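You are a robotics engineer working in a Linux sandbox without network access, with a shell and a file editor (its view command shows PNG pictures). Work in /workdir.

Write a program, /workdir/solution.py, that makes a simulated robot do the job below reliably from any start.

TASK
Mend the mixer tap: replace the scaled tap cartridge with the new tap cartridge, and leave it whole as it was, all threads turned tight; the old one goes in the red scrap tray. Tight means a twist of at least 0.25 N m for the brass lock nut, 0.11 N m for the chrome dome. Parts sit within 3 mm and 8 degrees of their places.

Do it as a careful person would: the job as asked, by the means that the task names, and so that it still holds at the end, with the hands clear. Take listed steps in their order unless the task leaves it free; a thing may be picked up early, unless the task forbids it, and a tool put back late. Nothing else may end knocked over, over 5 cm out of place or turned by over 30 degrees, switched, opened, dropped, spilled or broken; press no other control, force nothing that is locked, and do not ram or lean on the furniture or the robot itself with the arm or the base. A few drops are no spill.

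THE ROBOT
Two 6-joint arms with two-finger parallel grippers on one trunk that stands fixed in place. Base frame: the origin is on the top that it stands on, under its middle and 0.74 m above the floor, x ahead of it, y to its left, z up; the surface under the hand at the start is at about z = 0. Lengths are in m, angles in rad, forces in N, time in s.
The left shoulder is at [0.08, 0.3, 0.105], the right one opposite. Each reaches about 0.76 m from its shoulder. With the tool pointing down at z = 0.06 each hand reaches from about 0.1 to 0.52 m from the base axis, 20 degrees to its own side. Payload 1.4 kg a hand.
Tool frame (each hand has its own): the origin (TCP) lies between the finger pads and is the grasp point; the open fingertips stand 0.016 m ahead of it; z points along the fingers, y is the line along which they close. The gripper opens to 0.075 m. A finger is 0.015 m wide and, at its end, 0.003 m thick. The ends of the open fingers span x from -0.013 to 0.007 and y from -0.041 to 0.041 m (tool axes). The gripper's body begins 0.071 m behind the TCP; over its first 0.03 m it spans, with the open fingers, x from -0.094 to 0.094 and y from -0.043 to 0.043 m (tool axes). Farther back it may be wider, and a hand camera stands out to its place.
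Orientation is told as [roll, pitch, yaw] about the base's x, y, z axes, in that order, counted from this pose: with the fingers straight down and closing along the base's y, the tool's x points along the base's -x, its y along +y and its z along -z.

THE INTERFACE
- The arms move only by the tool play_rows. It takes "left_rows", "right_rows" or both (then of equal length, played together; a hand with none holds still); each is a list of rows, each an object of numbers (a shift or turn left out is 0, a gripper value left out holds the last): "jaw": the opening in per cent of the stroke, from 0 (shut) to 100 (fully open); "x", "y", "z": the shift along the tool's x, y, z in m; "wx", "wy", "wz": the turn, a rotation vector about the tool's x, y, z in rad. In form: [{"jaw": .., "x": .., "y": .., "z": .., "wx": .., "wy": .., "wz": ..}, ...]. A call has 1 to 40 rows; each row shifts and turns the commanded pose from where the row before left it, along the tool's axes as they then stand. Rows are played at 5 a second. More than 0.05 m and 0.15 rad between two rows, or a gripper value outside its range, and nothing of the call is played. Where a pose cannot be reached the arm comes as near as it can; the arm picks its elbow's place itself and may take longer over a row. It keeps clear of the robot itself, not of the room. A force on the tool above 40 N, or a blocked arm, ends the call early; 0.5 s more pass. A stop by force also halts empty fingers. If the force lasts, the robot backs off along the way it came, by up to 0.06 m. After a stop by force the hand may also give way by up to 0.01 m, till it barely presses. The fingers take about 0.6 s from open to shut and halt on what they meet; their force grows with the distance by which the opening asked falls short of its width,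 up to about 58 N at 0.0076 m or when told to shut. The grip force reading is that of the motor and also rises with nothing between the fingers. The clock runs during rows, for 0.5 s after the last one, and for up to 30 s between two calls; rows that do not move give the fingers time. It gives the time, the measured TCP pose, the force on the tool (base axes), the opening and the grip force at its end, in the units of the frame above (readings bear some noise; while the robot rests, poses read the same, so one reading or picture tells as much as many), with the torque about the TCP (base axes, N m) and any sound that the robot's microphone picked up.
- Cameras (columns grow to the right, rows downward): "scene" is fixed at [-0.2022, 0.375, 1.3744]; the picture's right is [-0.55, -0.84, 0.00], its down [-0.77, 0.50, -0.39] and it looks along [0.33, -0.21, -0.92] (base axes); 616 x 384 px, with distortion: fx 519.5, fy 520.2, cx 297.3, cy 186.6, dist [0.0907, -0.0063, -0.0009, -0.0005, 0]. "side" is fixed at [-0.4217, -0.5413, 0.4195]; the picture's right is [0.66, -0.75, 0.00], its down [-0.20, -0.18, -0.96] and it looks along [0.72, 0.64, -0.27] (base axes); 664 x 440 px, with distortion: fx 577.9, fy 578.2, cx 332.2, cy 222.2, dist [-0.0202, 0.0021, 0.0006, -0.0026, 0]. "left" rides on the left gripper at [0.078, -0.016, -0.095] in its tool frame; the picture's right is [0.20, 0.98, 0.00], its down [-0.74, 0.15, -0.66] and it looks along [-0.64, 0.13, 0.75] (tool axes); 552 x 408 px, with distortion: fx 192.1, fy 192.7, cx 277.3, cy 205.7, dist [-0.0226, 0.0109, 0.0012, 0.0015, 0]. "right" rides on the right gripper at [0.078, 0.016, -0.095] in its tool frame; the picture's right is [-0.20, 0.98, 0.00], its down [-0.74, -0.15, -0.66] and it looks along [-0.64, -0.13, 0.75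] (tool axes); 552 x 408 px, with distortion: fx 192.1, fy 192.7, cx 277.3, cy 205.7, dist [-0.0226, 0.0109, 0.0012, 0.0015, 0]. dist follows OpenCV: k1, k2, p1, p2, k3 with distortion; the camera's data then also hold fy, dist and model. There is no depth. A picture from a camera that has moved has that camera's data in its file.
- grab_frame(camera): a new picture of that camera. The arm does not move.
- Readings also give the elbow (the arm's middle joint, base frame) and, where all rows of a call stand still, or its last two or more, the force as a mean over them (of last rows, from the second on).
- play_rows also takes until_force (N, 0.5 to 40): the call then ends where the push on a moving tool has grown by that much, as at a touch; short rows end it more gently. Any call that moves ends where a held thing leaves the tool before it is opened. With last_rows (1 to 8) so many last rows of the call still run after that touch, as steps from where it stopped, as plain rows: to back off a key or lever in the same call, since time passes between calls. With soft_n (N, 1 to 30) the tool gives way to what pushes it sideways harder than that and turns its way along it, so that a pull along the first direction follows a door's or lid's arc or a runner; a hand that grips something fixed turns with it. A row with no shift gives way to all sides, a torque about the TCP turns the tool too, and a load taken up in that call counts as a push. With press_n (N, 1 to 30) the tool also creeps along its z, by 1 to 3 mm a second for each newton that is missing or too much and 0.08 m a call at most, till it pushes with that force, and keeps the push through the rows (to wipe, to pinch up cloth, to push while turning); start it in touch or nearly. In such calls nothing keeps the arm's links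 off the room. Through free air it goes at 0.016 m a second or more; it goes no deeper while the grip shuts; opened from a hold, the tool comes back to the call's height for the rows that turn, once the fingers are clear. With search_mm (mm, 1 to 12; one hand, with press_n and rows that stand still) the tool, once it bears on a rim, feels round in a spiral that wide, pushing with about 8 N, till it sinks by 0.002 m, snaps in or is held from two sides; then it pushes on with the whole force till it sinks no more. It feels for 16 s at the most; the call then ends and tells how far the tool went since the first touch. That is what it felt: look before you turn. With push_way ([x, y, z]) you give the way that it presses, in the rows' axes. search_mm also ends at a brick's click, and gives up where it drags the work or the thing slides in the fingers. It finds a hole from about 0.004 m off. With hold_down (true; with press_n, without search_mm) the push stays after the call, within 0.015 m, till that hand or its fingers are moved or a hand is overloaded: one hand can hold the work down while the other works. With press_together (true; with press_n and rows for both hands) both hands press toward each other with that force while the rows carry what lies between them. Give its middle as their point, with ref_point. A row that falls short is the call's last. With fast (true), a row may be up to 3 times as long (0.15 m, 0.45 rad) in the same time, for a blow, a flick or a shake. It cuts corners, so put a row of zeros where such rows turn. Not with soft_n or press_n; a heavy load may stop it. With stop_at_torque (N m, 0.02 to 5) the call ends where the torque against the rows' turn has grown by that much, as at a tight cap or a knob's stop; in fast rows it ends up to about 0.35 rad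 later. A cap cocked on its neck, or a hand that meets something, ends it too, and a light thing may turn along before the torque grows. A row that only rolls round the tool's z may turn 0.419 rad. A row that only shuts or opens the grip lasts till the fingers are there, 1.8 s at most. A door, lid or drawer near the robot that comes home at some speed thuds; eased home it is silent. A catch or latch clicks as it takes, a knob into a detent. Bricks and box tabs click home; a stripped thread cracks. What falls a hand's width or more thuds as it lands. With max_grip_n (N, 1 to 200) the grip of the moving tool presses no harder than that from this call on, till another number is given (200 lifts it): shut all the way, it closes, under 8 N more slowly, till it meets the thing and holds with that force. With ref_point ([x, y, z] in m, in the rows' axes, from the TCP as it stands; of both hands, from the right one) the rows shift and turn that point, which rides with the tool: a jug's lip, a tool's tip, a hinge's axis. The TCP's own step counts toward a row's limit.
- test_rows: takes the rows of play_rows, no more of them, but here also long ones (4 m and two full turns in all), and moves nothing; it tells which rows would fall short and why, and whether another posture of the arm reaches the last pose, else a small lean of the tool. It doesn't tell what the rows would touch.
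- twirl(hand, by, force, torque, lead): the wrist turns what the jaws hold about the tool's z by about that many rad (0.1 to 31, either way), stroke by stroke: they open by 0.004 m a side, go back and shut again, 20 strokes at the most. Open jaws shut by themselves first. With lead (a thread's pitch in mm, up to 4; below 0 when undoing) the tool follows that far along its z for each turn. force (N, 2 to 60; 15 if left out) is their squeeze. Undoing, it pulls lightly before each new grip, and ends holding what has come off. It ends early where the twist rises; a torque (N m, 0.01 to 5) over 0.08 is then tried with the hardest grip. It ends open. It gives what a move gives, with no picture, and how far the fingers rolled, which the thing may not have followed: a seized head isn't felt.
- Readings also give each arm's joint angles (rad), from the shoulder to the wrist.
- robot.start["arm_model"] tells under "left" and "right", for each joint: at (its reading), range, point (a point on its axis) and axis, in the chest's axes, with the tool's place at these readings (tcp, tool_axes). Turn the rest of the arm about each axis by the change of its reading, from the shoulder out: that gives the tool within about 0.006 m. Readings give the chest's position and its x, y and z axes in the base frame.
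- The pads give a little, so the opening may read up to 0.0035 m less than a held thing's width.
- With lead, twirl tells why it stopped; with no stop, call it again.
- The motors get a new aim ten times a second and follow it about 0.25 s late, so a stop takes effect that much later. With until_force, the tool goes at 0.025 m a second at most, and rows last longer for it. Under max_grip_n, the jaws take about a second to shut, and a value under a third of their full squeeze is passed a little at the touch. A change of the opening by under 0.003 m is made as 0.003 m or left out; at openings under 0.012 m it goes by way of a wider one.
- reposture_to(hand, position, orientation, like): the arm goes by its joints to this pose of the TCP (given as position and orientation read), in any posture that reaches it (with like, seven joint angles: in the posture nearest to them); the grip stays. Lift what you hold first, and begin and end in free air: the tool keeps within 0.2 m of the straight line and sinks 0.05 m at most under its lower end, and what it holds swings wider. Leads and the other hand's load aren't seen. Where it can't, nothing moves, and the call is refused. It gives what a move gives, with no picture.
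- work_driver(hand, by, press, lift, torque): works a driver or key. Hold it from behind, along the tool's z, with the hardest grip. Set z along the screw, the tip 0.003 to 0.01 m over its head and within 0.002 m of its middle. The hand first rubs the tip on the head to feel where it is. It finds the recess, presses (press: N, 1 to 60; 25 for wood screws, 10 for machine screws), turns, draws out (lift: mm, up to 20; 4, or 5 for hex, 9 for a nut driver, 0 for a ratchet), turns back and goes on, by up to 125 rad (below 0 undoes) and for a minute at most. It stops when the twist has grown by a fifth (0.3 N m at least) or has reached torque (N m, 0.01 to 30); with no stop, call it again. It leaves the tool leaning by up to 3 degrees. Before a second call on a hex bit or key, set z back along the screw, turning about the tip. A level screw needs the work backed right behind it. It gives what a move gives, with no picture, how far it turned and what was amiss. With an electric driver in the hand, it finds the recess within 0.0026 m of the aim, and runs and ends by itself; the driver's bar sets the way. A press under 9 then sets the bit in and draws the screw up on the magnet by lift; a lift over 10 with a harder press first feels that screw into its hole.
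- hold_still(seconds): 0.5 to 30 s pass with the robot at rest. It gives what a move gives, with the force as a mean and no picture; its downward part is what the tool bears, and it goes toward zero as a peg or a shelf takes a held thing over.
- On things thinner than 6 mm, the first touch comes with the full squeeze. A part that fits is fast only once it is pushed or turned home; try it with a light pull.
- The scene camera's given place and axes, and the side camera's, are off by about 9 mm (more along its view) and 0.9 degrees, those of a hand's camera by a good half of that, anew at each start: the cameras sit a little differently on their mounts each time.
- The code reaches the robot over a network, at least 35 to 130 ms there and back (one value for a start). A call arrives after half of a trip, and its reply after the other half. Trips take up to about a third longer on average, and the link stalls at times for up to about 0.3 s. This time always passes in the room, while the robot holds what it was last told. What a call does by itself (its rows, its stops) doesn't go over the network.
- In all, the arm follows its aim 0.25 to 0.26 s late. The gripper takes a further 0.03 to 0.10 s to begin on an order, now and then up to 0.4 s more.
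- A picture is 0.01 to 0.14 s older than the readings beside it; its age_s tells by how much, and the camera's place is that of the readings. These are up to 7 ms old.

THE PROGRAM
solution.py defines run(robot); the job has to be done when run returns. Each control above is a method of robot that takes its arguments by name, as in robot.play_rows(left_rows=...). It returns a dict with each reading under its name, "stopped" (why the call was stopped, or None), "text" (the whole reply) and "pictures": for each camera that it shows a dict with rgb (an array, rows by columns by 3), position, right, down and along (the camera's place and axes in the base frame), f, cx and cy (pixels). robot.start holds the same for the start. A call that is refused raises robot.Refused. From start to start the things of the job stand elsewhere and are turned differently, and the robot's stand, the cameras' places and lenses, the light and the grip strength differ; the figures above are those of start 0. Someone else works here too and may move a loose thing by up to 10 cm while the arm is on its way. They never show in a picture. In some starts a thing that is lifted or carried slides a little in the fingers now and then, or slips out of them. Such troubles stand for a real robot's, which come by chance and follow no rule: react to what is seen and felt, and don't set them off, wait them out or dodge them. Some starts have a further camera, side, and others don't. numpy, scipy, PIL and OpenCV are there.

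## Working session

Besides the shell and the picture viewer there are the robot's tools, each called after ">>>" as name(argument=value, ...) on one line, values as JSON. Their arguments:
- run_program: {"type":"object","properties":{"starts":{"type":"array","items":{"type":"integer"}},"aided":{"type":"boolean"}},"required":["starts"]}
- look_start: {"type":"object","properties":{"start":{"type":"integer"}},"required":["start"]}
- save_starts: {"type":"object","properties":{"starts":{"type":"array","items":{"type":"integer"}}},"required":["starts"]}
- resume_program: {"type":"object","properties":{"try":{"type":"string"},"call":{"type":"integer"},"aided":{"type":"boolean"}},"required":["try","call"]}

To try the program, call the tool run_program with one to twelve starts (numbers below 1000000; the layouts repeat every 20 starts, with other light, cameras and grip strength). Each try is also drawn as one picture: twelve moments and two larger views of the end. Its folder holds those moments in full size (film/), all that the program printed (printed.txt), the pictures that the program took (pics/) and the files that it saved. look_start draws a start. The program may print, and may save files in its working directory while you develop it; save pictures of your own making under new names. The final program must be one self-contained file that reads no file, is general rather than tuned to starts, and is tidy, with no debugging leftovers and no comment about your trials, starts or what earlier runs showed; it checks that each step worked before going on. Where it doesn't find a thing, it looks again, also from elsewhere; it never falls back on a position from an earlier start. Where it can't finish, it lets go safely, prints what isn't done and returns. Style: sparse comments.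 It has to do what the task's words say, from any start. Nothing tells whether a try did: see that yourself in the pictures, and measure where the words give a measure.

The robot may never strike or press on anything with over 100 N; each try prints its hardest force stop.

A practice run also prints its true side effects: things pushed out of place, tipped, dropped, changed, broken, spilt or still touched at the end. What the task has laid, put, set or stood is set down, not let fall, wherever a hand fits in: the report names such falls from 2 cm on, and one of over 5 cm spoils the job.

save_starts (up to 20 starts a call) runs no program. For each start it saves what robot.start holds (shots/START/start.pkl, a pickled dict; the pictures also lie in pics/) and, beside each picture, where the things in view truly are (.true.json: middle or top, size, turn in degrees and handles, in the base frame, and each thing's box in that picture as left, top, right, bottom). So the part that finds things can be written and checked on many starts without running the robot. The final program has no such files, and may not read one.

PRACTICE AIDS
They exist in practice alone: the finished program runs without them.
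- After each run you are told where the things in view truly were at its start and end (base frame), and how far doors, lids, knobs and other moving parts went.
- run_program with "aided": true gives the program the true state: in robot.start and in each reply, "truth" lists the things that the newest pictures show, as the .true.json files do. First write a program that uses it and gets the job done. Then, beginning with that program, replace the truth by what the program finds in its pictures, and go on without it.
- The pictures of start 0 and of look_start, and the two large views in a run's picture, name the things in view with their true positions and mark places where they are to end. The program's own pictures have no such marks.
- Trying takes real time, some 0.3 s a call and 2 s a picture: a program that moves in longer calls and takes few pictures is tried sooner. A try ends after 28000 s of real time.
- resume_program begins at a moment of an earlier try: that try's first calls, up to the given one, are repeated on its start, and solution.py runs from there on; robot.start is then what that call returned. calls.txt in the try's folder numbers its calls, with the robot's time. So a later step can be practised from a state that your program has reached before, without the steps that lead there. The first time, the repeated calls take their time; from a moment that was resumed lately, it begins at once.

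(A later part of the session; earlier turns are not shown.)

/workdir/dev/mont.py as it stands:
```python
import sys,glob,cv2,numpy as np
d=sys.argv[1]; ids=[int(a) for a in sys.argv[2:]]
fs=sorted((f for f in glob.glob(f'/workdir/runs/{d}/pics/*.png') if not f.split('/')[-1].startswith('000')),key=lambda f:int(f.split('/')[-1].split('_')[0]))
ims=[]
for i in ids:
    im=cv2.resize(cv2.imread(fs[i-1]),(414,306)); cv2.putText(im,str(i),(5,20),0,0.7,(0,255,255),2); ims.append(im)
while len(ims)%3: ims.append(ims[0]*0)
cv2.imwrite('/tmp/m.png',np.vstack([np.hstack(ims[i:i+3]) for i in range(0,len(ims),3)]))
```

View /workdir/runs/061_start2016/film.png

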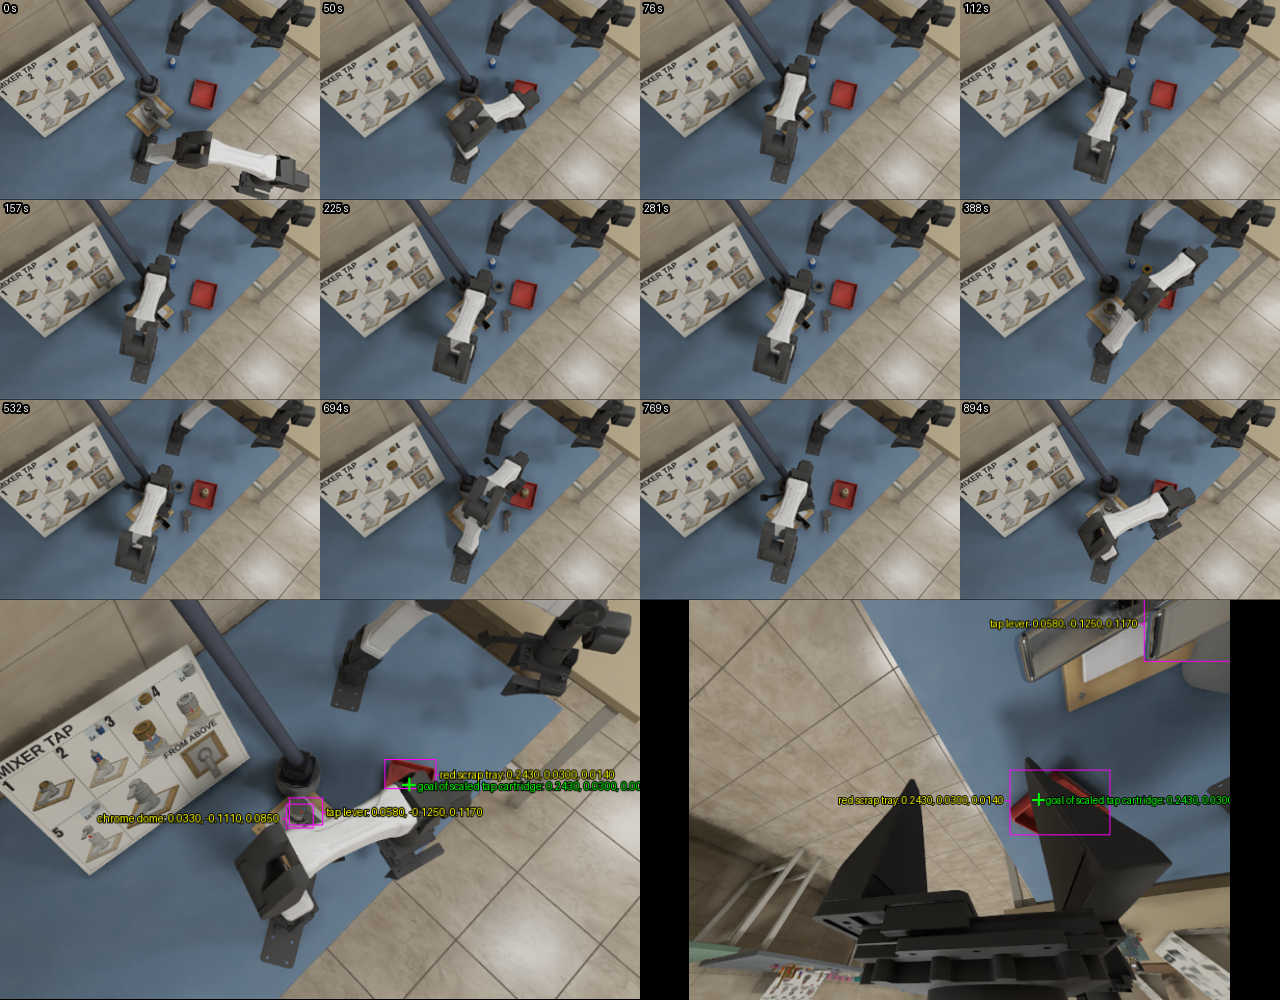

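View /workdir/runs/061_start2013/film.png

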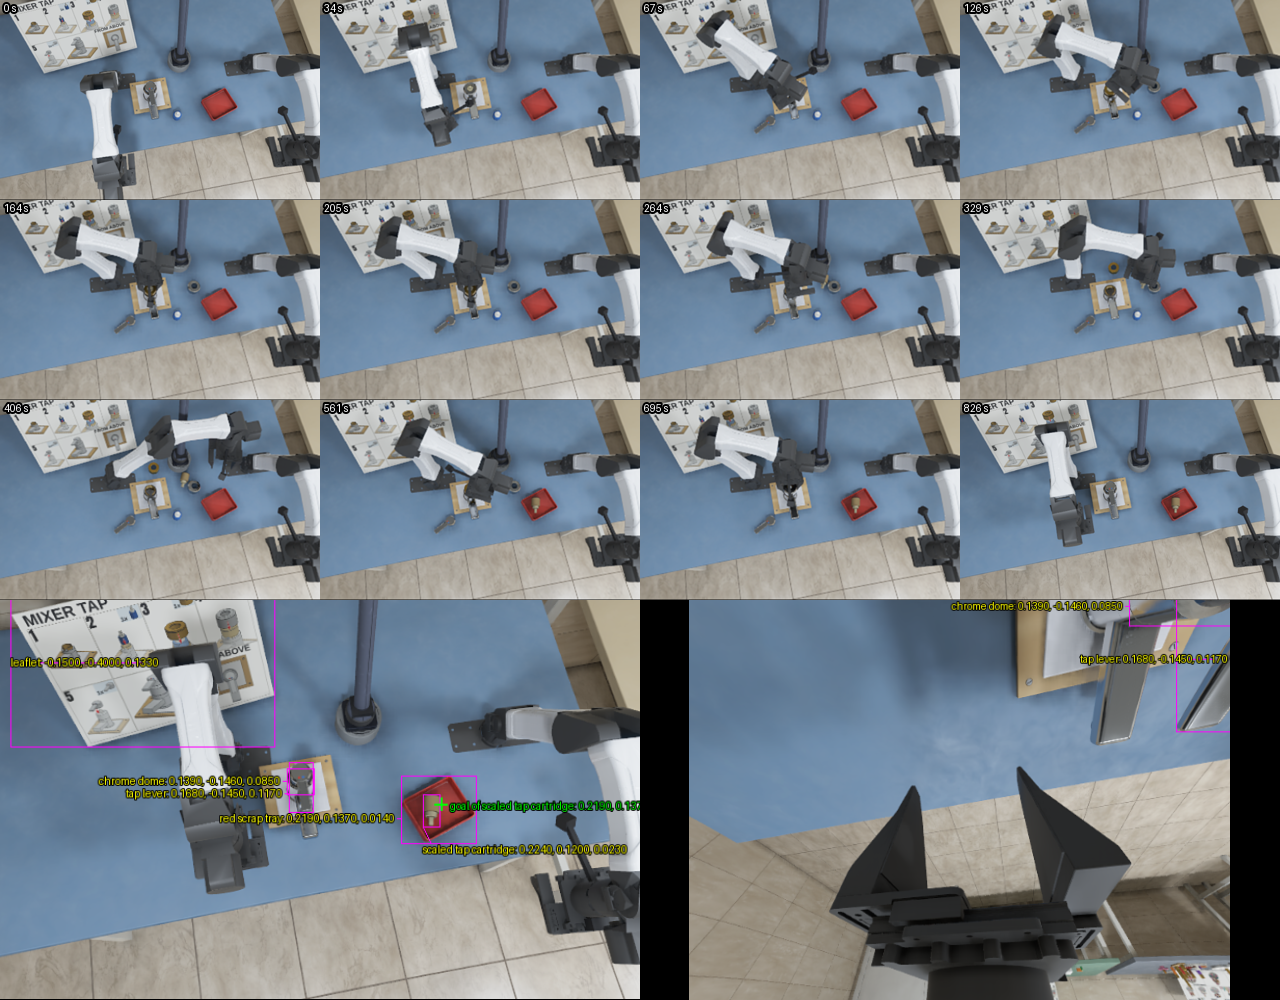

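View /workdir/runs/061_start2014/film.png

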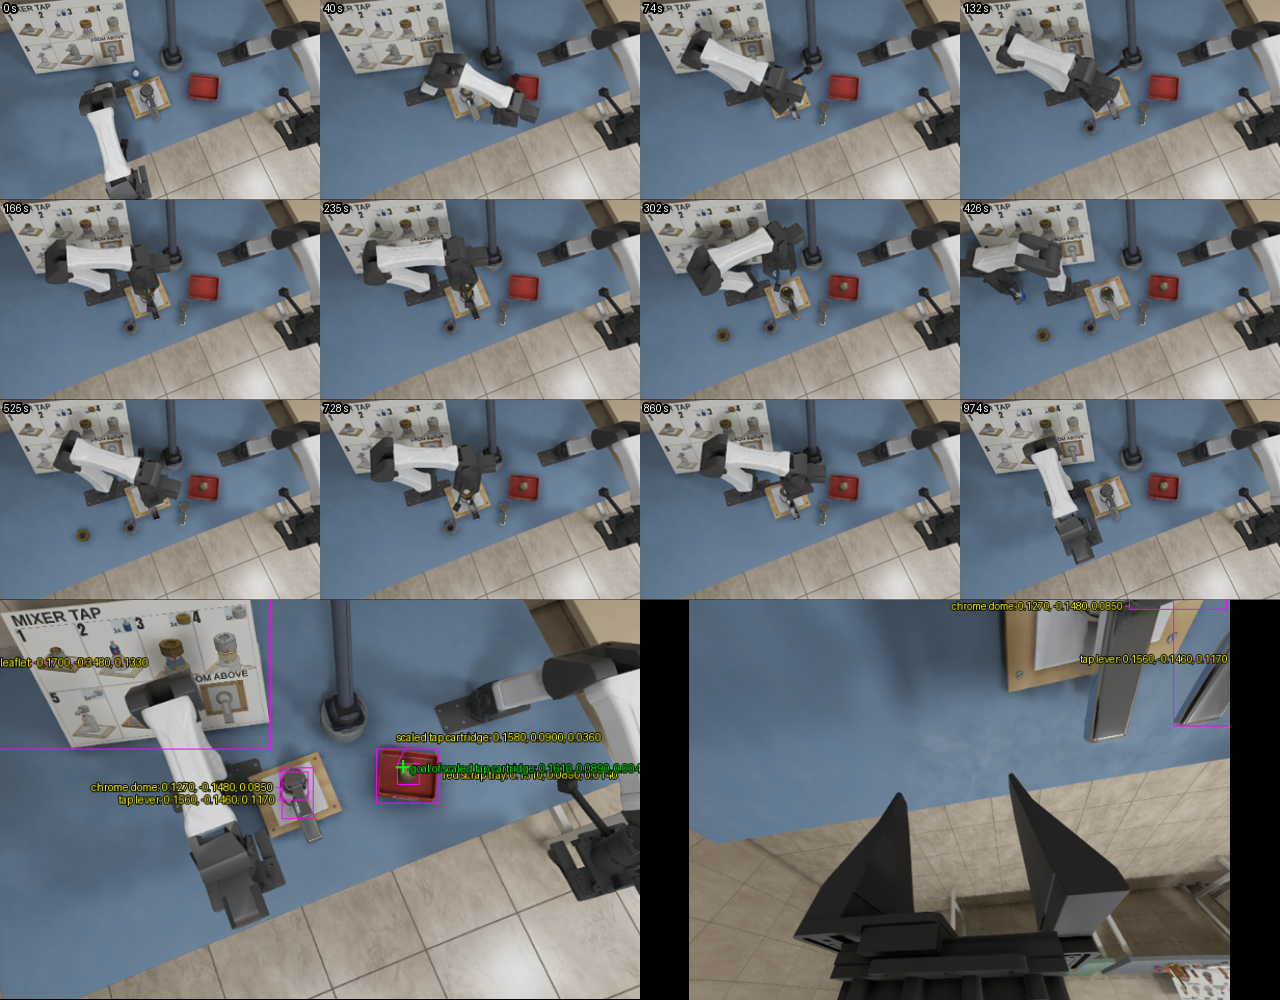

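```bash
cd /workdir && python dev/mont.py 061_start2013 22 23 24 25 26 27 && cp /tmp/m.png /tmp/m2013.png && sed -n 1376,1902p solution.py
```

```text
    def check_hold(self):
        """Measures how the part lies between the pads now; True if that is still square enough to fit it."""
        view, part, tool = self.look(), self.held, self.arm.tool()

        def hold(x):
            return pose(turn(Y * x[2]), (x[0], 0, x[1] + part.grasp.ahead)) @ pose(p=-Z * part.grasp.ahead) @ part.hold @ level(0, 0, x[3])
        shifts, tries = block(grid(0.008, 0.001), [0], grid(0.012, 0.001)), []
        for pitch in grid(0.56, 0.07):
            score = agreement(part.shape, view, grain(view, 0.5), tool @ hold([0, 0, pitch, 0]), shifts @ tool[:3, :3].T)
            score -= 4 * np.linalg.norm(shifts, axis=1) + 0.2 * abs(pitch)
            tries.append((score.max(), np.r_[shifts[score.argmax(), ::2], pitch, 0]))
        score, x = ranked(tries)[0]
        if score > 0.2:
            part.hold = hold(fit_part(part.shape, view, lambda x: tool @ hold(x), x, x, (0.002, 0.001, 0.02, 0.05 if part is self.lever else 1e-4)))
        return score > 0.2 and part.hold[2, 2] < -np.cos(0.11) and abs(self.arm.width - part.grasp.width) < 0.004


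class Handling(Bench):
    """Taking parts up, wherever and however they lie, and setting them down."""

    def foot(self, T=None):
        """The height of the held part's lowest point, with the hand at T or where it is."""
        return put(self.arm.tool() if T is None else T, self.load())[:, 2].min()

    def lowered(self, T, z):
        return raised(T, z - self.foot(T))

    def sink(self, T, lowest):
        """Lowers the hand straight down from T till the held part bears on something; gives its foot's height."""
        for _ in range(12):
            before = self.foot()
            self.move(self.lowered(T, max(before - 0.009, lowest)), step=0.004, touching=True)
            if before - self.foot() < 0.002:
                break
        return self.foot()

    def take(self, part, grasp, force):
        """Shuts the fingers on the part; False, with the fingers open again, if they didn't get it."""
        self.arm.grip(force)
        if abs(self.arm.width + 0.001 - grasp.width) > 0.003:
            self.arm.open(grasp.opening)
            return False
        meant = part.reach(grasp)
        off = inv(self.arm.tool()) @ meant
        off = twist(np.r_[off[:3, 3] * [1, 0, 1], turn_of(off[:3, :3]) * [0, 1, not grasp.flat]])
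        hold = off @ inv(meant) @ part.pose
        if abs(hold[1, 2]) < 0.7:
            hold = pose(turn(np.cross(Y, hold[:3, 2]) * hold[1, 2])) @ hold
        hold[1, 3] = -hold[1, :3] @ grasp.point
        self.held, part.grasp, part.hold, part.pose = part, grasp, hold, None
        return True

    def let_go(self, place=None):
        part, self.held, tool = self.held, None, self.arm.tool()
        part.pose = tool @ part.hold if place is None else place
        self.arm.open(self.arm.width + (0.008 if abs(tool[2, 1]) > 0.5 else 0.02))
        return part

    def withdraw(self, part):
        back = self.arm.tool() @ pose(p=-Z * (0.045 if abs(self.arm.tool()[2, 1]) > 0.5 else 0.025))
        self.move(back, raised(back, max(0, self.top([part]) + 0.028 - back[2, 3])))

    def comes_off(self):
        """Tries the held part with a pull."""
        before, aim = self.foot(), self.arm.aim
        self.move(self.lowered(aim, before + 0.014), step=0.007, touching=True)
        self.held.fast = self.foot() < before + 0.008
        if self.held.fast:
            self.move(aim, touching=True)
        return not self.held.fast

    def lift_off(self):
        place = self.arm.tool() @ self.held.hold
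        self.move(self.lowered(pose(p=-place[:3, 3]) @ self.arm.tool(), max(self.top() + 0.01, self.foot())), step=0.008)

    def spots(self):
        """Free places on the table: near the tap, but with room all round, first."""
        P = put(inv(self.to_scene), FLOOR[::4, ::4].reshape(-1, 3))
        room, inland = (cv2.distanceTransform(np.uint8(mask), cv2.DIST_L2, 5)[::4, ::4].ravel() * CELL
                        for mask in (self.survey.table, self.survey.top))

        def nearer(distance, p):
            return np.maximum(0, distance - np.linalg.norm((P - p)[:, :2], axis=1))
        crowded = sum(nearer(0.11, thing.pose[:3, 3]) for thing in self.parts + [self.tray] if thing.pose is not None and thing not in self.at_tap())
        for solid in self.leaflet.placed():
            crowded += np.maximum(0, 0.09 - Solid(solid).gap(P + Z * 0.001))
        crowded += nearer(0.1, X * 0.1)
        if self.tray.pose is not None:
            crowded += nearer(0.07, self.tray.pose[:3, 3] / 2)
        out = np.abs(np.linalg.norm((P - self.arm.foot())[:, :2], axis=1) - 0.28)
        cost = (np.linalg.norm(P, axis=1) + 3 * crowded + 2 * nearer(0.19, self.arm.base()[:3, 3])
                + 2 * np.maximum(0, [0.12 - inland, 0.05 - room, out - 0.08]).sum(0))
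        usable = np.flatnonzero((room > 0.035) & (inland > 0.06) & (out < 0.16) & (put(self.to_scene, P)[:, 0] > HINDMOST + 0.05))
        return P[usable[np.argsort(cost[usable])]]

    def leans(self):
        """Turns of the hand, best first, from which the held part comes to stand, or else to lie; each with the turn
        that would set it down flat."""
        part = self.held
        axis, tilt = unit(np.cross(Z, part.hold[:3, 2])), np.pi - tilt_of(part.hold)
        topples = np.arctan2(part.shape.radius, 1.25 * part.shape.middle[2])
        for rest, spare in ((0, topples - 0.22), (np.pi / 2, 0.28), (np.pi, 0.28)):
            for short in np.arange(0, min(spare, abs(tilt - rest) + 0.01), 0.09):
                if (lean := abs(tilt - rest) - short) < (0.97 if abs(axis[0]) > 0.7 else 0.85):
                    yield turn(axis * np.sign(tilt - rest) * lean), turn(axis * (tilt - rest))

    def parkings(self, wanted, shunned):
        """Hand poses that set the held part down where it can be taken up again, each with the part's pose after."""
        part, spots = self.held, [p for p in self.spots() if all(np.hypot(*(p - q)[:2]) > 0.05 for q in shunned)]
        how = dict(close=[self.table], width=part.grasp.opening)

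        def serves(T):
            angles, grasps = zip(*part.grasps(T))
            useful = sum(wanted, []) if tilt_of(T) < 0.5 else [g for a, g in zip(angles, grasps) if a < angles[0] + 0.25][::-1]
            return not useful or any(self.plan.column(part.reach(g, T), 0, 0.04, **how) > 0.004 for g in useful)
        for some in (spots[:24:2], spots[24:240:6]):
            for lean, flat in self.leans():
                for p in some:
                    options = []
                    for yaw in ALL_ROUND[::2]:
                        held, after = (part.shape.laid(turn(Z * yaw) @ DOWN @ R @ part.hold[:3, :3], p) for R in (lean, flat))
                        T = held @ inv(part.hold)
                        if self.on_table(put(after, part.shape.skin)).all() and self.plan.clearance(raised(T, 0.01), load=self.load(), **how) > 0.011:
                            options.append((T, after))
                    yield from islice((pair for pair in self.plan.roomy(options, lambda pair: pair[0], high=0.04, load=self.load(), **how) if serves(pair[1])), 1)

    def set_down(self, T, floor):
        """Lowers the held part from above T onto the floor and lets go; True if it was upright enough to stand."""
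        self.check_hold()
        z = self.sink(T, floor - 0.02)
        self.move(self.lowered(T, z - 0.001), touching=True)
        place = self.arm.tool() @ self.held.hold
        stands = tilt_of(place) < 0.25
        self.withdraw(self.let_go(level(*place[:2, 3], heading(place), floor) if stands else place))
        return stands

    def park(self, wanted=(), shunned=()):
        part = self.held
        for T, after in islice(self.parkings(wanted, shunned), 8):
            if self.travel(T, 0.018, play=0.005):
                if not self.set_down(T, 0):
                    self.lose(part, part.middle())
                return
        raise Stuck(f"there is no free place for the {part.name}")

    def approach(self, part, wanted, failed):
        """Brings the open fingers above the part, in the most useful grasp that has room; gives that, or None."""
        grasps = [grasp for _, grasp in part.grasps(part.pose)]
        if not wanted:
            grasps.sort(key=lambda grasp: abs(grasp.lean))
        size = len(grasps) // 17
        groups = [*[*wanted, *part.fitting] * int(tilt_of(part.pose) < 0.5), *(grasps[i:i + size] for i in range(0, len(grasps), size))]
        around = self.at_tap() if part in self.at_tap() else [part]
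        close = around + [self.table] + [self.board] * int(self.floor_at(part.middle()) > 0.005)

        def hover(grasp):
            return max(0.03, self.top(around) + 0.03 - part.reach(grasp)[2, 3])

        def blind(grasp):
            return sum(not self.plan.in_sight(raised(part.reach(grasp), z), part.middle(), close) for z in (0, hover(grasp)))

        def sound(grasp):
            T = part.reach(grasp)
            between = put(T, block((-0.006, 0.004), grid(0.46, 0.046) * grasp.opening, [0.013]))
            return self.tray_gap(between) > 0 and all(np.linalg.norm((T - tried) * [1, 1, 1, 20]) > 0.3 for tried in failed)
        for group, least, touched in [(group, 0.003, close) for group in groups] + [(part.tight_grasps(), -0.003, [self.table])]:
            roomy = self.plan.roomy(filter(sound, group), part.reach, least, high=0.04, close=touched)
            for grasp in sorted(roomy[:8 if least > 0 else 3], key=blind)[:3]:
                self.arm.open(grasp.opening)
                if self.travel(part.reach(grasp), hover(grasp), play=0.005 * (least > 0)):
                    return grasp, hover(grasp)

    def pick(self, part, grasp, hover):
        """Goes down on the part by sight, takes it and lifts it; False if that fails."""
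        on_tap = part in self.at_tap()
        for rise, within in ((hover, 0.003), (0, 0.001)):
            for n in range(4):
                steep = unit(self.arm.camera()[:3, 3] - part.middle())[2] > 0.3
                if (rise or n and steep) and not self.sight(part, self.look(), 0.008, 0.02 if grasp.flat else 0.08):
                    self.withdraw(part)
                    return False
                goal = raised(part.reach(grasp), rise)
                if apart(self.arm.tool(), goal) < within:
                    break
                self.settle(goal, 0.9 * within)
        if apart(self.arm.tool(), goal) > 0.003 or not self.take(part, grasp, 45):
            self.withdraw(part)
            return False
        if not on_tap:
            self.move(raised(self.arm.tool(), 0.02))
        elif self.comes_off():
            self.lift_off()
        else:
            self.withdraw(self.let_go(level(0, 0, z=np.clip(self.foot(), part.seat, part.rest))))
            raise Setback(f"the {part.name} is fast on the tap")
        return True

    def make_room(self, part):
        """Moves the nearest other loose part out of the way."""
        others = ranked((-np.linalg.norm(other.middle() - part.middle()), other) for other in self.parts
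                        if other.pose is not None and other not in [part, *self.at_tap()] and self.floor_at(other.middle()) != TRAY_FLOOR)
        return any(nearness > -0.13 and self.fetch(other, aside=False) and not self.park() for nearness, other in others)

    def fetch(self, part, wanted=(), aside=True):
        """Takes the part up, if wanted upright and in one of those grasps; sets it down and regrips as that needs."""
        failed, taken_at = [], []
        for _ in range(12):
            self.locate(part)
            keyed = part is not self.new or wanted and tilt_of(part.pose) < 0.3 and part not in self.at_tap() and self.find_rib(part)
            way = self.approach(part, wanted, failed)
            if way is None and not aside:
                return False
            if way is None and self.make_room(part):
                continue
            if way is None or not self.pick(part, *way):
                failed += [part.reach(way[0])] if way else []
                part.missed_at.append(part.pose)
                self.lose(part, part.middle())
                if way is None:
                    raise Setback(f"the hand has no room at the {part.name}")
            elif self.check_hold() and keyed and any(way[0] in group for group in wanted) or not wanted:
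                return True
            else:
                taken_at.append(self.arm.tool()[:3, 3])
                self.park(wanted, taken_at[1:][-3:])
        raise Stuck(f"the {part.name} can't be picked up")


LEAD = 0.0015 / (2 * np.pi)
PECKS = [(0, 0, 0), (0, 0, 0), (1, 0, 0), (-1, 0, 0), (0, 0, 1), (0, 0, -1), (0, 1, 0), (0, -1, 0), (2, 0, 0), (-2, 0, 0)]


class Job(Handling):
    def centre(self, goal, within):
        """Comes to rest at the goal, going by the board in the hand's pictures."""
        for _ in range(4):
            self.look()
            if apart(self.arm.tool(), goal) < within:
                break
            self.settle(goal, 0.8 * within)

    def fitting_grasps(self, part):
        """Those of the part's groups of grasps with which the hand has room to work it on the tap."""
        how = dict(low=-0.03, high=0.025, close=self.at_tap() + [self.board])
        for play, least in ((0.1, 0.008), (0.05, 0.003), (0, 0.001)):
            groups = part.fitting
            for yaw in sorted({-play, play, 0}, key=abs, reverse=True):
                groups = [self.plan.roomy(group, lambda grasp: grasp.at(level(0, 0, yaw, part.seat)), least, **how) for group in groups]
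            if any(groups):
                return groups
        raise Stuck(f"the hand has no room at the {part.name}")

    def sweep(self, part):
        """The widest range of yaw through which the hand can turn the part."""
        grasp, foot = part.fitting[0][0], self.arm.foot()
        yaws = np.arctan2(-foot[1], -foot[0]) + grid(2.4, 0.06)
        free = [self.plan.column(grasp.at(level(0, 0, yaw, part.seat)), -0.006, 0.02, close=self.at_tap()) > 0.004 for yaw in yaws]
        runs = blobs(np.array([free]))
        if not runs or runs[0].sum() < 10:
            raise Stuck(f"the hand has no room to turn the {part.name}")
        return yaws[runs[0][0]][[1, -2]]

    def grip_on_tap(self, part, grasp, force):
        for _ in range(3):
            self.centre(part.reach(grasp), 0.001)
            if self.take(part, grasp, force):
                return
        self.withdraw(part)
        part.fast = False
        self.lose(part, part.middle())
        raise Setback(f"the fingers don't get the {part.name}")

    def come_down(self, part, grasps, force):
        """Takes hold of a part that sits on the tap, in the first of the grasps that there is a way to."""
        for grasp in grasps:
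            self.arm.open(grasp.opening)
            if self.travel(part.reach(grasp), self.top() + 0.028 - part.reach(grasp)[2, 3]):
                self.centre(self.arm.aim, 0.0025)
                self.move(part.reach(grasp), step=0.01)
                return self.grip_on_tap(part, grasp, force)
        raise Stuck(f"the arm finds no way to the {part.name}")

    def on_axis(self, yaw, z, x=0.0, y=0.0):
        """The hand's pose, at that yaw, that holds the part upright at height z over the tap."""
        return level(x, y, yaw - yaw_of(inv(self.held.hold)), z) @ inv(self.held.hold)

    def wind(self, start, end, z):
        self.move(*(self.on_axis(yaw, z) for yaw in np.linspace(start, end, 2 + int(abs(end - start) / 0.131))[1:]), touching=True)

    def regrip(self, start, end, z, force):
        """Lets go, turns the hand back from start to end and takes the part anew."""
        part = self.let_go(level(0, 0, z=z))
        grasps = part.fitting[0][0].turned(*np.degrees(np.linspace(start, end, 2 + int(abs(end - start) / 0.131))))
        self.move(*map(part.reach, grasps[1:]))
        self.grip_on_tap(part, grasps[-1], force)

    def unscrew(self, part):
        low, high = self.sweep(part)
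        self.come_down(part, part.fitting[0][0].turned(*np.degrees(np.linspace(low, high, 6)[:-1])), 58)
        part.thread = 0.0
        while part.thread < 45:
            stroke = high - part.grasp.yaw
            z = min(part.seat + (part.thread + stroke) * LEAD, part.rest)
            self.wind(part.grasp.yaw, high, z + 0.002)
            if part.thread > np.pi and self.comes_off():
                return self.lift_off()
            part.thread += stroke
            self.regrip(high, low, z, 45)
        raise Stuck(f"the {part.name} doesn't come off")

    def pull_out(self, part):
        self.come_down(part, sum(self.fitting_grasps(part), []), 45)
        goal = self.arm.aim
        for _ in range(3):
            for pull in np.arange(0.012, 0.055, 0.007):
                self.move(raised(goal, pull), step=0.006, touching=True)
                if self.foot() > part.rest + 0.006:
                    part.fast = False
                    return self.lift_off()
            self.move(goal, touching=True)
            self.grip_on_tap(self.let_go(level(0, 0, z=part.seat)), part.grasp, 58)
        raise Stuck(f"the {part.name} doesn't come off")

    def scrap(self):
        """Sets the held part down in the tray."""
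        part, near = self.held, np.zeros(3)
        for _ in range(5):
            if self.tray.pose is None:
                trays = (self.sight_tray(view) for view, _ in self.lookouts(near))
                self.tray.pose = next((T for T in trays if T is not None), None)
                if self.tray.pose is None:
                    raise Stuck("the tray is nowhere to be seen")
            near, goal = self.tray.pose[:3, 3], self.over_tray()
            self.tray.pose = self.sight_tray(self.look())
            if self.tray.pose is not None and np.linalg.norm(self.tray.pose[:3, 3] - near) < 0.015:
                break
        else:
            raise Stuck(f"the {part.name} can't be brought over the tray")
        self.set_down(pose(p=self.tray.pose[:3, 3] - near) @ goal, TRAY_FLOOR)
        if not (self.tray_filled() or any(self.tray_filled() for _ in self.walk_round(near + Z * 0.03, [part], 2))):
            self.lose(part, near)
            raise Setback(f"the {part.name} isn't in the tray")

    def tray_filled(self):
        view = self.look()
        hue = hues(view.smooth[shade(view, [put(self.tray.pose, TRAY * [0.8, 0.8, 1])], view.pose, 0) > view.hidden])
        return np.sum((hue[:, 0] > 0.2) & (hue[:, 1] > -0.04)) > 200

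    def over_tray(self):
        part, middle = self.held, self.tray.pose[:3, 3] + Z * TRAY_FLOOR
        nearer = middle + 0.018 * unit((self.arm.foot() - middle) * [1, 1, 0])
        for p, lean in [(middle, 0)] + [(nearer if lean >= 0 else middle, lean) for lean in sorted(np.arange(-2, 9) / 10, key=abs)]:
            leaning = turn(self.arm.lean_axis(self.tray.pose) * lean)
            goals = [part.shape.laid(leaning @ turn(Z * yaw) @ DOWN @ part.hold[:3, :3], p) @ inv(part.hold) for yaw in ALL_ROUND]
            for goal in self.plan.roomy(goals, high=0.04, close=[self.table], load=self.load(), width=part.grasp.opening)[:2]:
                if self.travel(goal, 0.04):
                    return goal
        raise Stuck("the tray is out of reach")

    def take_off(self, part):
        if part.fast:
            (self.unscrew if part in (self.dome, self.nut) else self.pull_out)(part)
        elif part in self.at_tap() or part is self.old and self.floor_at(part.middle()) != TRAY_FLOOR:
            self.fetch(part)
        if self.held is self.old:
            self.scrap()
        elif self.held:
            self.park()

    def offer(self, yaws):
        """Carries the held part over the tap, at one of the hand's yaws, and feels for the place where it sinks in."""
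        part = self.held
        yaw = next((yaw for yaw in yaws if self.travel(self.on_axis(yaw, self.top()), 0.014)), None)
        if yaw is None:
            raise Setback(f"the arm finds no way to the tap with the {part.name}")
        for n, peck in enumerate(PECKS):
            if n % 3 < 2 and not self.check_hold():
                break
            x, y, _ = self.arm.tool()[:3, :2] @ peck[:2] * 0.0014
            above = self.on_axis(yaw + 0.06 * peck[2] * bool(part.shape.bars), part.entry + 0.004, x, y)
            if not n:
                self.settle(self.lowered(above, self.foot()), 0.0015)
            self.move(above, step=0.006)
            self.centre(above, 0.0006)
            if self.sink(above, part.rest - 0.008) < part.rest + min(0.006, (part.entry - part.rest) / 2):
                return above
            self.move(above, step=0.006, touching=True)
        self.lift_off()
        raise Setback(f"the {part.name} doesn't go on")

    def seated(self, part):
        """Whether the hand's camera shows the part down in its seat."""
        view, rises = self.look(), np.arange(-0.002, 0.03, 0.001)
        score = agreement(part.shape, view, grain(view, 0.5), level(0, 0, z=part.seat), rises[:, None] * Z)
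        part.pose = level(0, 0, z=part.seat + max(0, rises[score.argmax()] - 0.002))
        return score.max() > 0.3 and rises[score.argmax()] < 0.0045

    def leave(self, part):
        """Lets go of a part that has been fitted, and checks it by sight."""
        self.withdraw(self.let_go(level(0, 0, z=part.seat)))
        part.fast = self.seated(part) or any(self.seated(part) for _ in self.walk_round(Z * 0.1, self.at_tap(), 2))
        if not part.fast:
            self.lose(part, part.middle())
            raise Setback(f"the {part.name} isn't in its seat")

    def press_in(self, part):
        self.arm.snapped = False
        if part.fast:
            self.come_down(part, sum(self.fitting_grasps(part), []), 58)
            goal = self.arm.aim
        else:
            self.fetch(part, self.fitting_grasps(part))
            goal = self.offer([yaw_of(inv(part.hold))])
        push, force = 0.01, 0.0
        for _ in range(4):
            before, push = self.foot(), min(push + 0.008, push * 32 / max(force, 1))
            self.move(self.lowered(goal, before - push), step=0.006, touching=True)
            force = self.arm.force[2]
            self.move(self.lowered(goal, self.foot()), step=0.01, touching=True)
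            if self.arm.snapped or force > 29 or part is self.new and before - 0.0007 < self.foot() < part.seat + 0.004:
                break
        self.leave(part)

    def screw_on(self, part, force, twist_wanted):
        """Turns the part on with a grip that slips before the thread would suffer, then tightens it in small steps."""
        if part.fast:
            low, high = self.sweep(part)
            self.come_down(part, part.fitting[0][0].turned(*np.degrees(np.linspace(high, low, 6)[:-1])), force)
        else:
            self.fetch(part, part.fitting)
            low, high = self.sweep(part)
            self.offer(np.linspace(high, low, 6)[:-1])
            self.arm.grip(force)
            part.turned = 0.0
        yaw, running, rise, creep = high + wrap(yaw_of(self.arm.aim) - high + 2) - 2, [0.06], 0.0, 0
        while rise < twist_wanted:
            z = max(part.rest - part.turned * LEAD, part.seat)
            if part.turned > 50:
                raise Stuck(f"the {part.name} doesn't get tight")
            if yaw < low + 0.02:
                if not part.fast and part.turned > 5 and self.comes_off():
                    self.lift_off()
                    raise Setback(f"the {part.name} hasn't caught its thread")
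                self.regrip(yaw, high, z, 58 if rise > 0.25 else force)
                yaw = high
            creep = 3 if rise > 0.1 else max(0, creep - 1)
            step = min(0.04 if creep else 0.26 if part.turned > part.thread - 0.5 else 0.52, yaw - low)
            self.wind(yaw, yaw - step, z - 0.003)
            yaw, part.turned, before = yaw - step, part.turned + step, rise
            rise = self.arm.moment[2] - np.median(running)
            if rise < 0.1:
                running.append(self.arm.moment[2])
            if before <= 0.25 < rise < twist_wanted:
                self.arm.grip(58)
        self.wind(yaw, yaw + 0.08 * twist_wanted, part.seat)
        self.leave(part)
        if part.turned < 0.6 * part.thread:
            self.unscrew(part)
            raise Setback(f"the {part.name} binds before its thread ends")

    def clear(self):
        """Brings the open hand to rest in free air, away from the work."""
        work = [thing.pose[:3, 3] for thing in self.parts + [self.tap] if thing.pose is not None]
        poses = [upright(self.arm.foot() * [1, 1, 0] + turn(Z * yaw) @ [r, 0, 0.14], yaw) for yaw in ALL_ROUND for r in (0.18, 0.24, 0.3, 0.36)]
        poses = [T for T in poses if self.plan.clearance(T) > 0.025]
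        self.arm.open()
        for _, T in ranked((min(0.17, *np.linalg.norm((work - T[:3, 3])[:, :2], axis=1)) - 0.1 * apart(T, self.arm.tool()), T) for T in poses)[:6]:
            if self.travel(T):
                return
        raise Stuck("the hand finds no way clear of the work")

    def recover(self):
        """Frees the hand and finds what has gone astray."""
        if self.held:
            self.park()
        for part in self.parts:
            if part.lost_near is not None:
                self.hunt(part)

    def attempt(self, step):
        for _ in range(8):
            self.plan.barred = []
            try:
                if step != Job.find_tap:
                    self.recover()
                return step(self)
            except Setback as setback:
                trouble = setback
        raise Stuck(trouble)

    def give_up(self):
        """Leaves what the hand holds where it can't fall, and draws the hand away."""
        for _ in range(2):
            with suppress(Stuck, Setback, self.robot.Refused):
                if self.held and self.held.fast:
                    self.withdraw(self.let_go())
                elif self.held:
                    with suppress(Stuck):
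                        self.park()
                    if self.held:
                        self.set_down(self.arm.tool(), 0)
                return self.clear()


STEPS = [("find the tap", Job.find_tap),
         ("pull the lever off", lambda job: job.take_off(job.lever)),
         ("unscrew the dome", lambda job: job.take_off(job.dome)),
         ("unscrew the lock nut", lambda job: job.take_off(job.nut)),
         ("put the scaled cartridge in the tray", lambda job: job.take_off(job.old)),
         ("put the new cartridge in", lambda job: job.press_in(job.new)),
         ("tighten the lock nut", lambda job: job.screw_on(job.nut, 32, 0.48)),
         ("tighten the dome", lambda job: job.screw_on(job.dome, 22, 0.25)),
         ("press the lever on", lambda job: job.press_in(job.lever)),
         ("move the hand clear", Job.clear)]


def run(robot):
    job, done = None, 0
    try:
        job = Job(robot)
        for _, step in STEPS:
            job.attempt(step)
            done += 1
    except Exception as trouble:
        print(f"Stopped because {trouble}. Not done: {'; '.join(name for name, _ in STEPS[done:])}.")
        if job:
            job.give_up()
```

View /tmp/m2013.png

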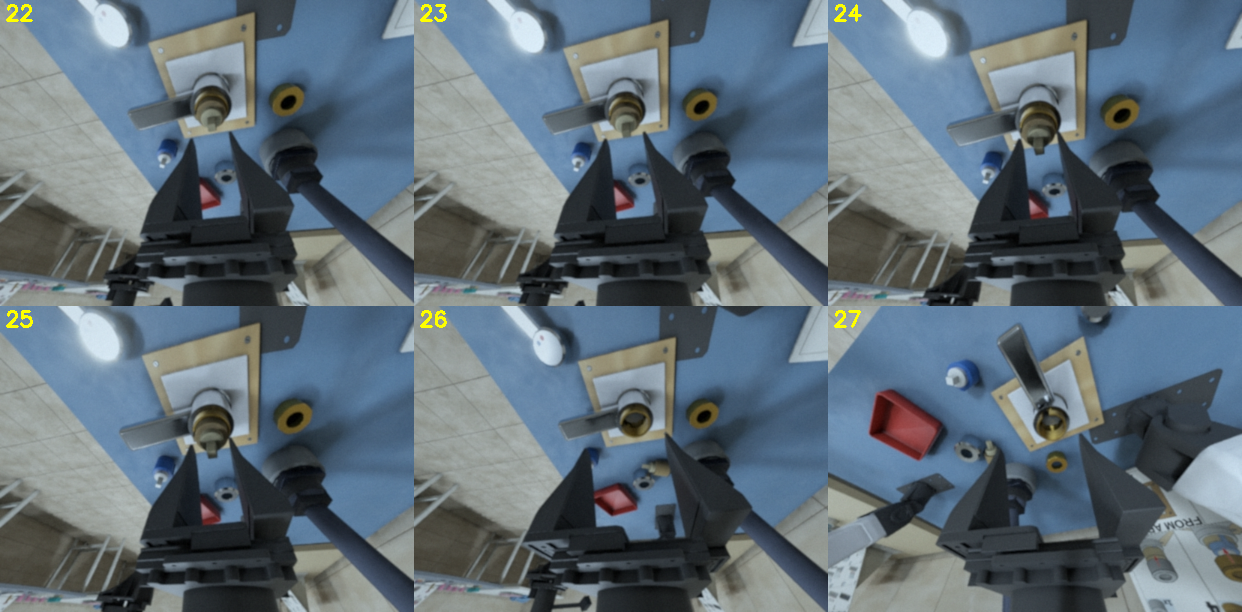

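```bash
cd /workdir && cat > /tmp/mont2.py <<'E'
import sys,glob,cv2,numpy as np
d,out,a,b,s=sys.argv[1],sys.argv[2],*map(int,sys.argv[3:6])
fs=sorted((f for f in glob.glob(f'/workdir/runs/{d}/pics/*.png') if not f.split('/')[-1].startswith('000')),key=lambda f:int(f.split('/')[-1].split('_')[0]))
ims=[]
for i in range(a,min(b,len(fs))+1,s):
    im=cv2.resize(cv2.imread(fs[i-1])[0:300,76:476],(256,192)); cv2.putText(im,str(i),(5,20),0,0.7,(0,255,255),2); ims.append(im)
while len(ims)%6: ims.append(ims[0]*0)
cv2.imwrite(out,np.vstack([np.hstack(ims[i:i+6]) for i in range(0,len(ims),6)]))
print(len(fs))
E
python /tmp/mont2.py 061_start2014 /tmp/m2014.png 36 154 4; python /tmp/mont2.py 061_start2016 /tmp/m2016.png 34 152 4; python /tmp/mont2.py 060_start2007 /tmp/m2007.png 32 122 3
```

```text
154
152
122
```

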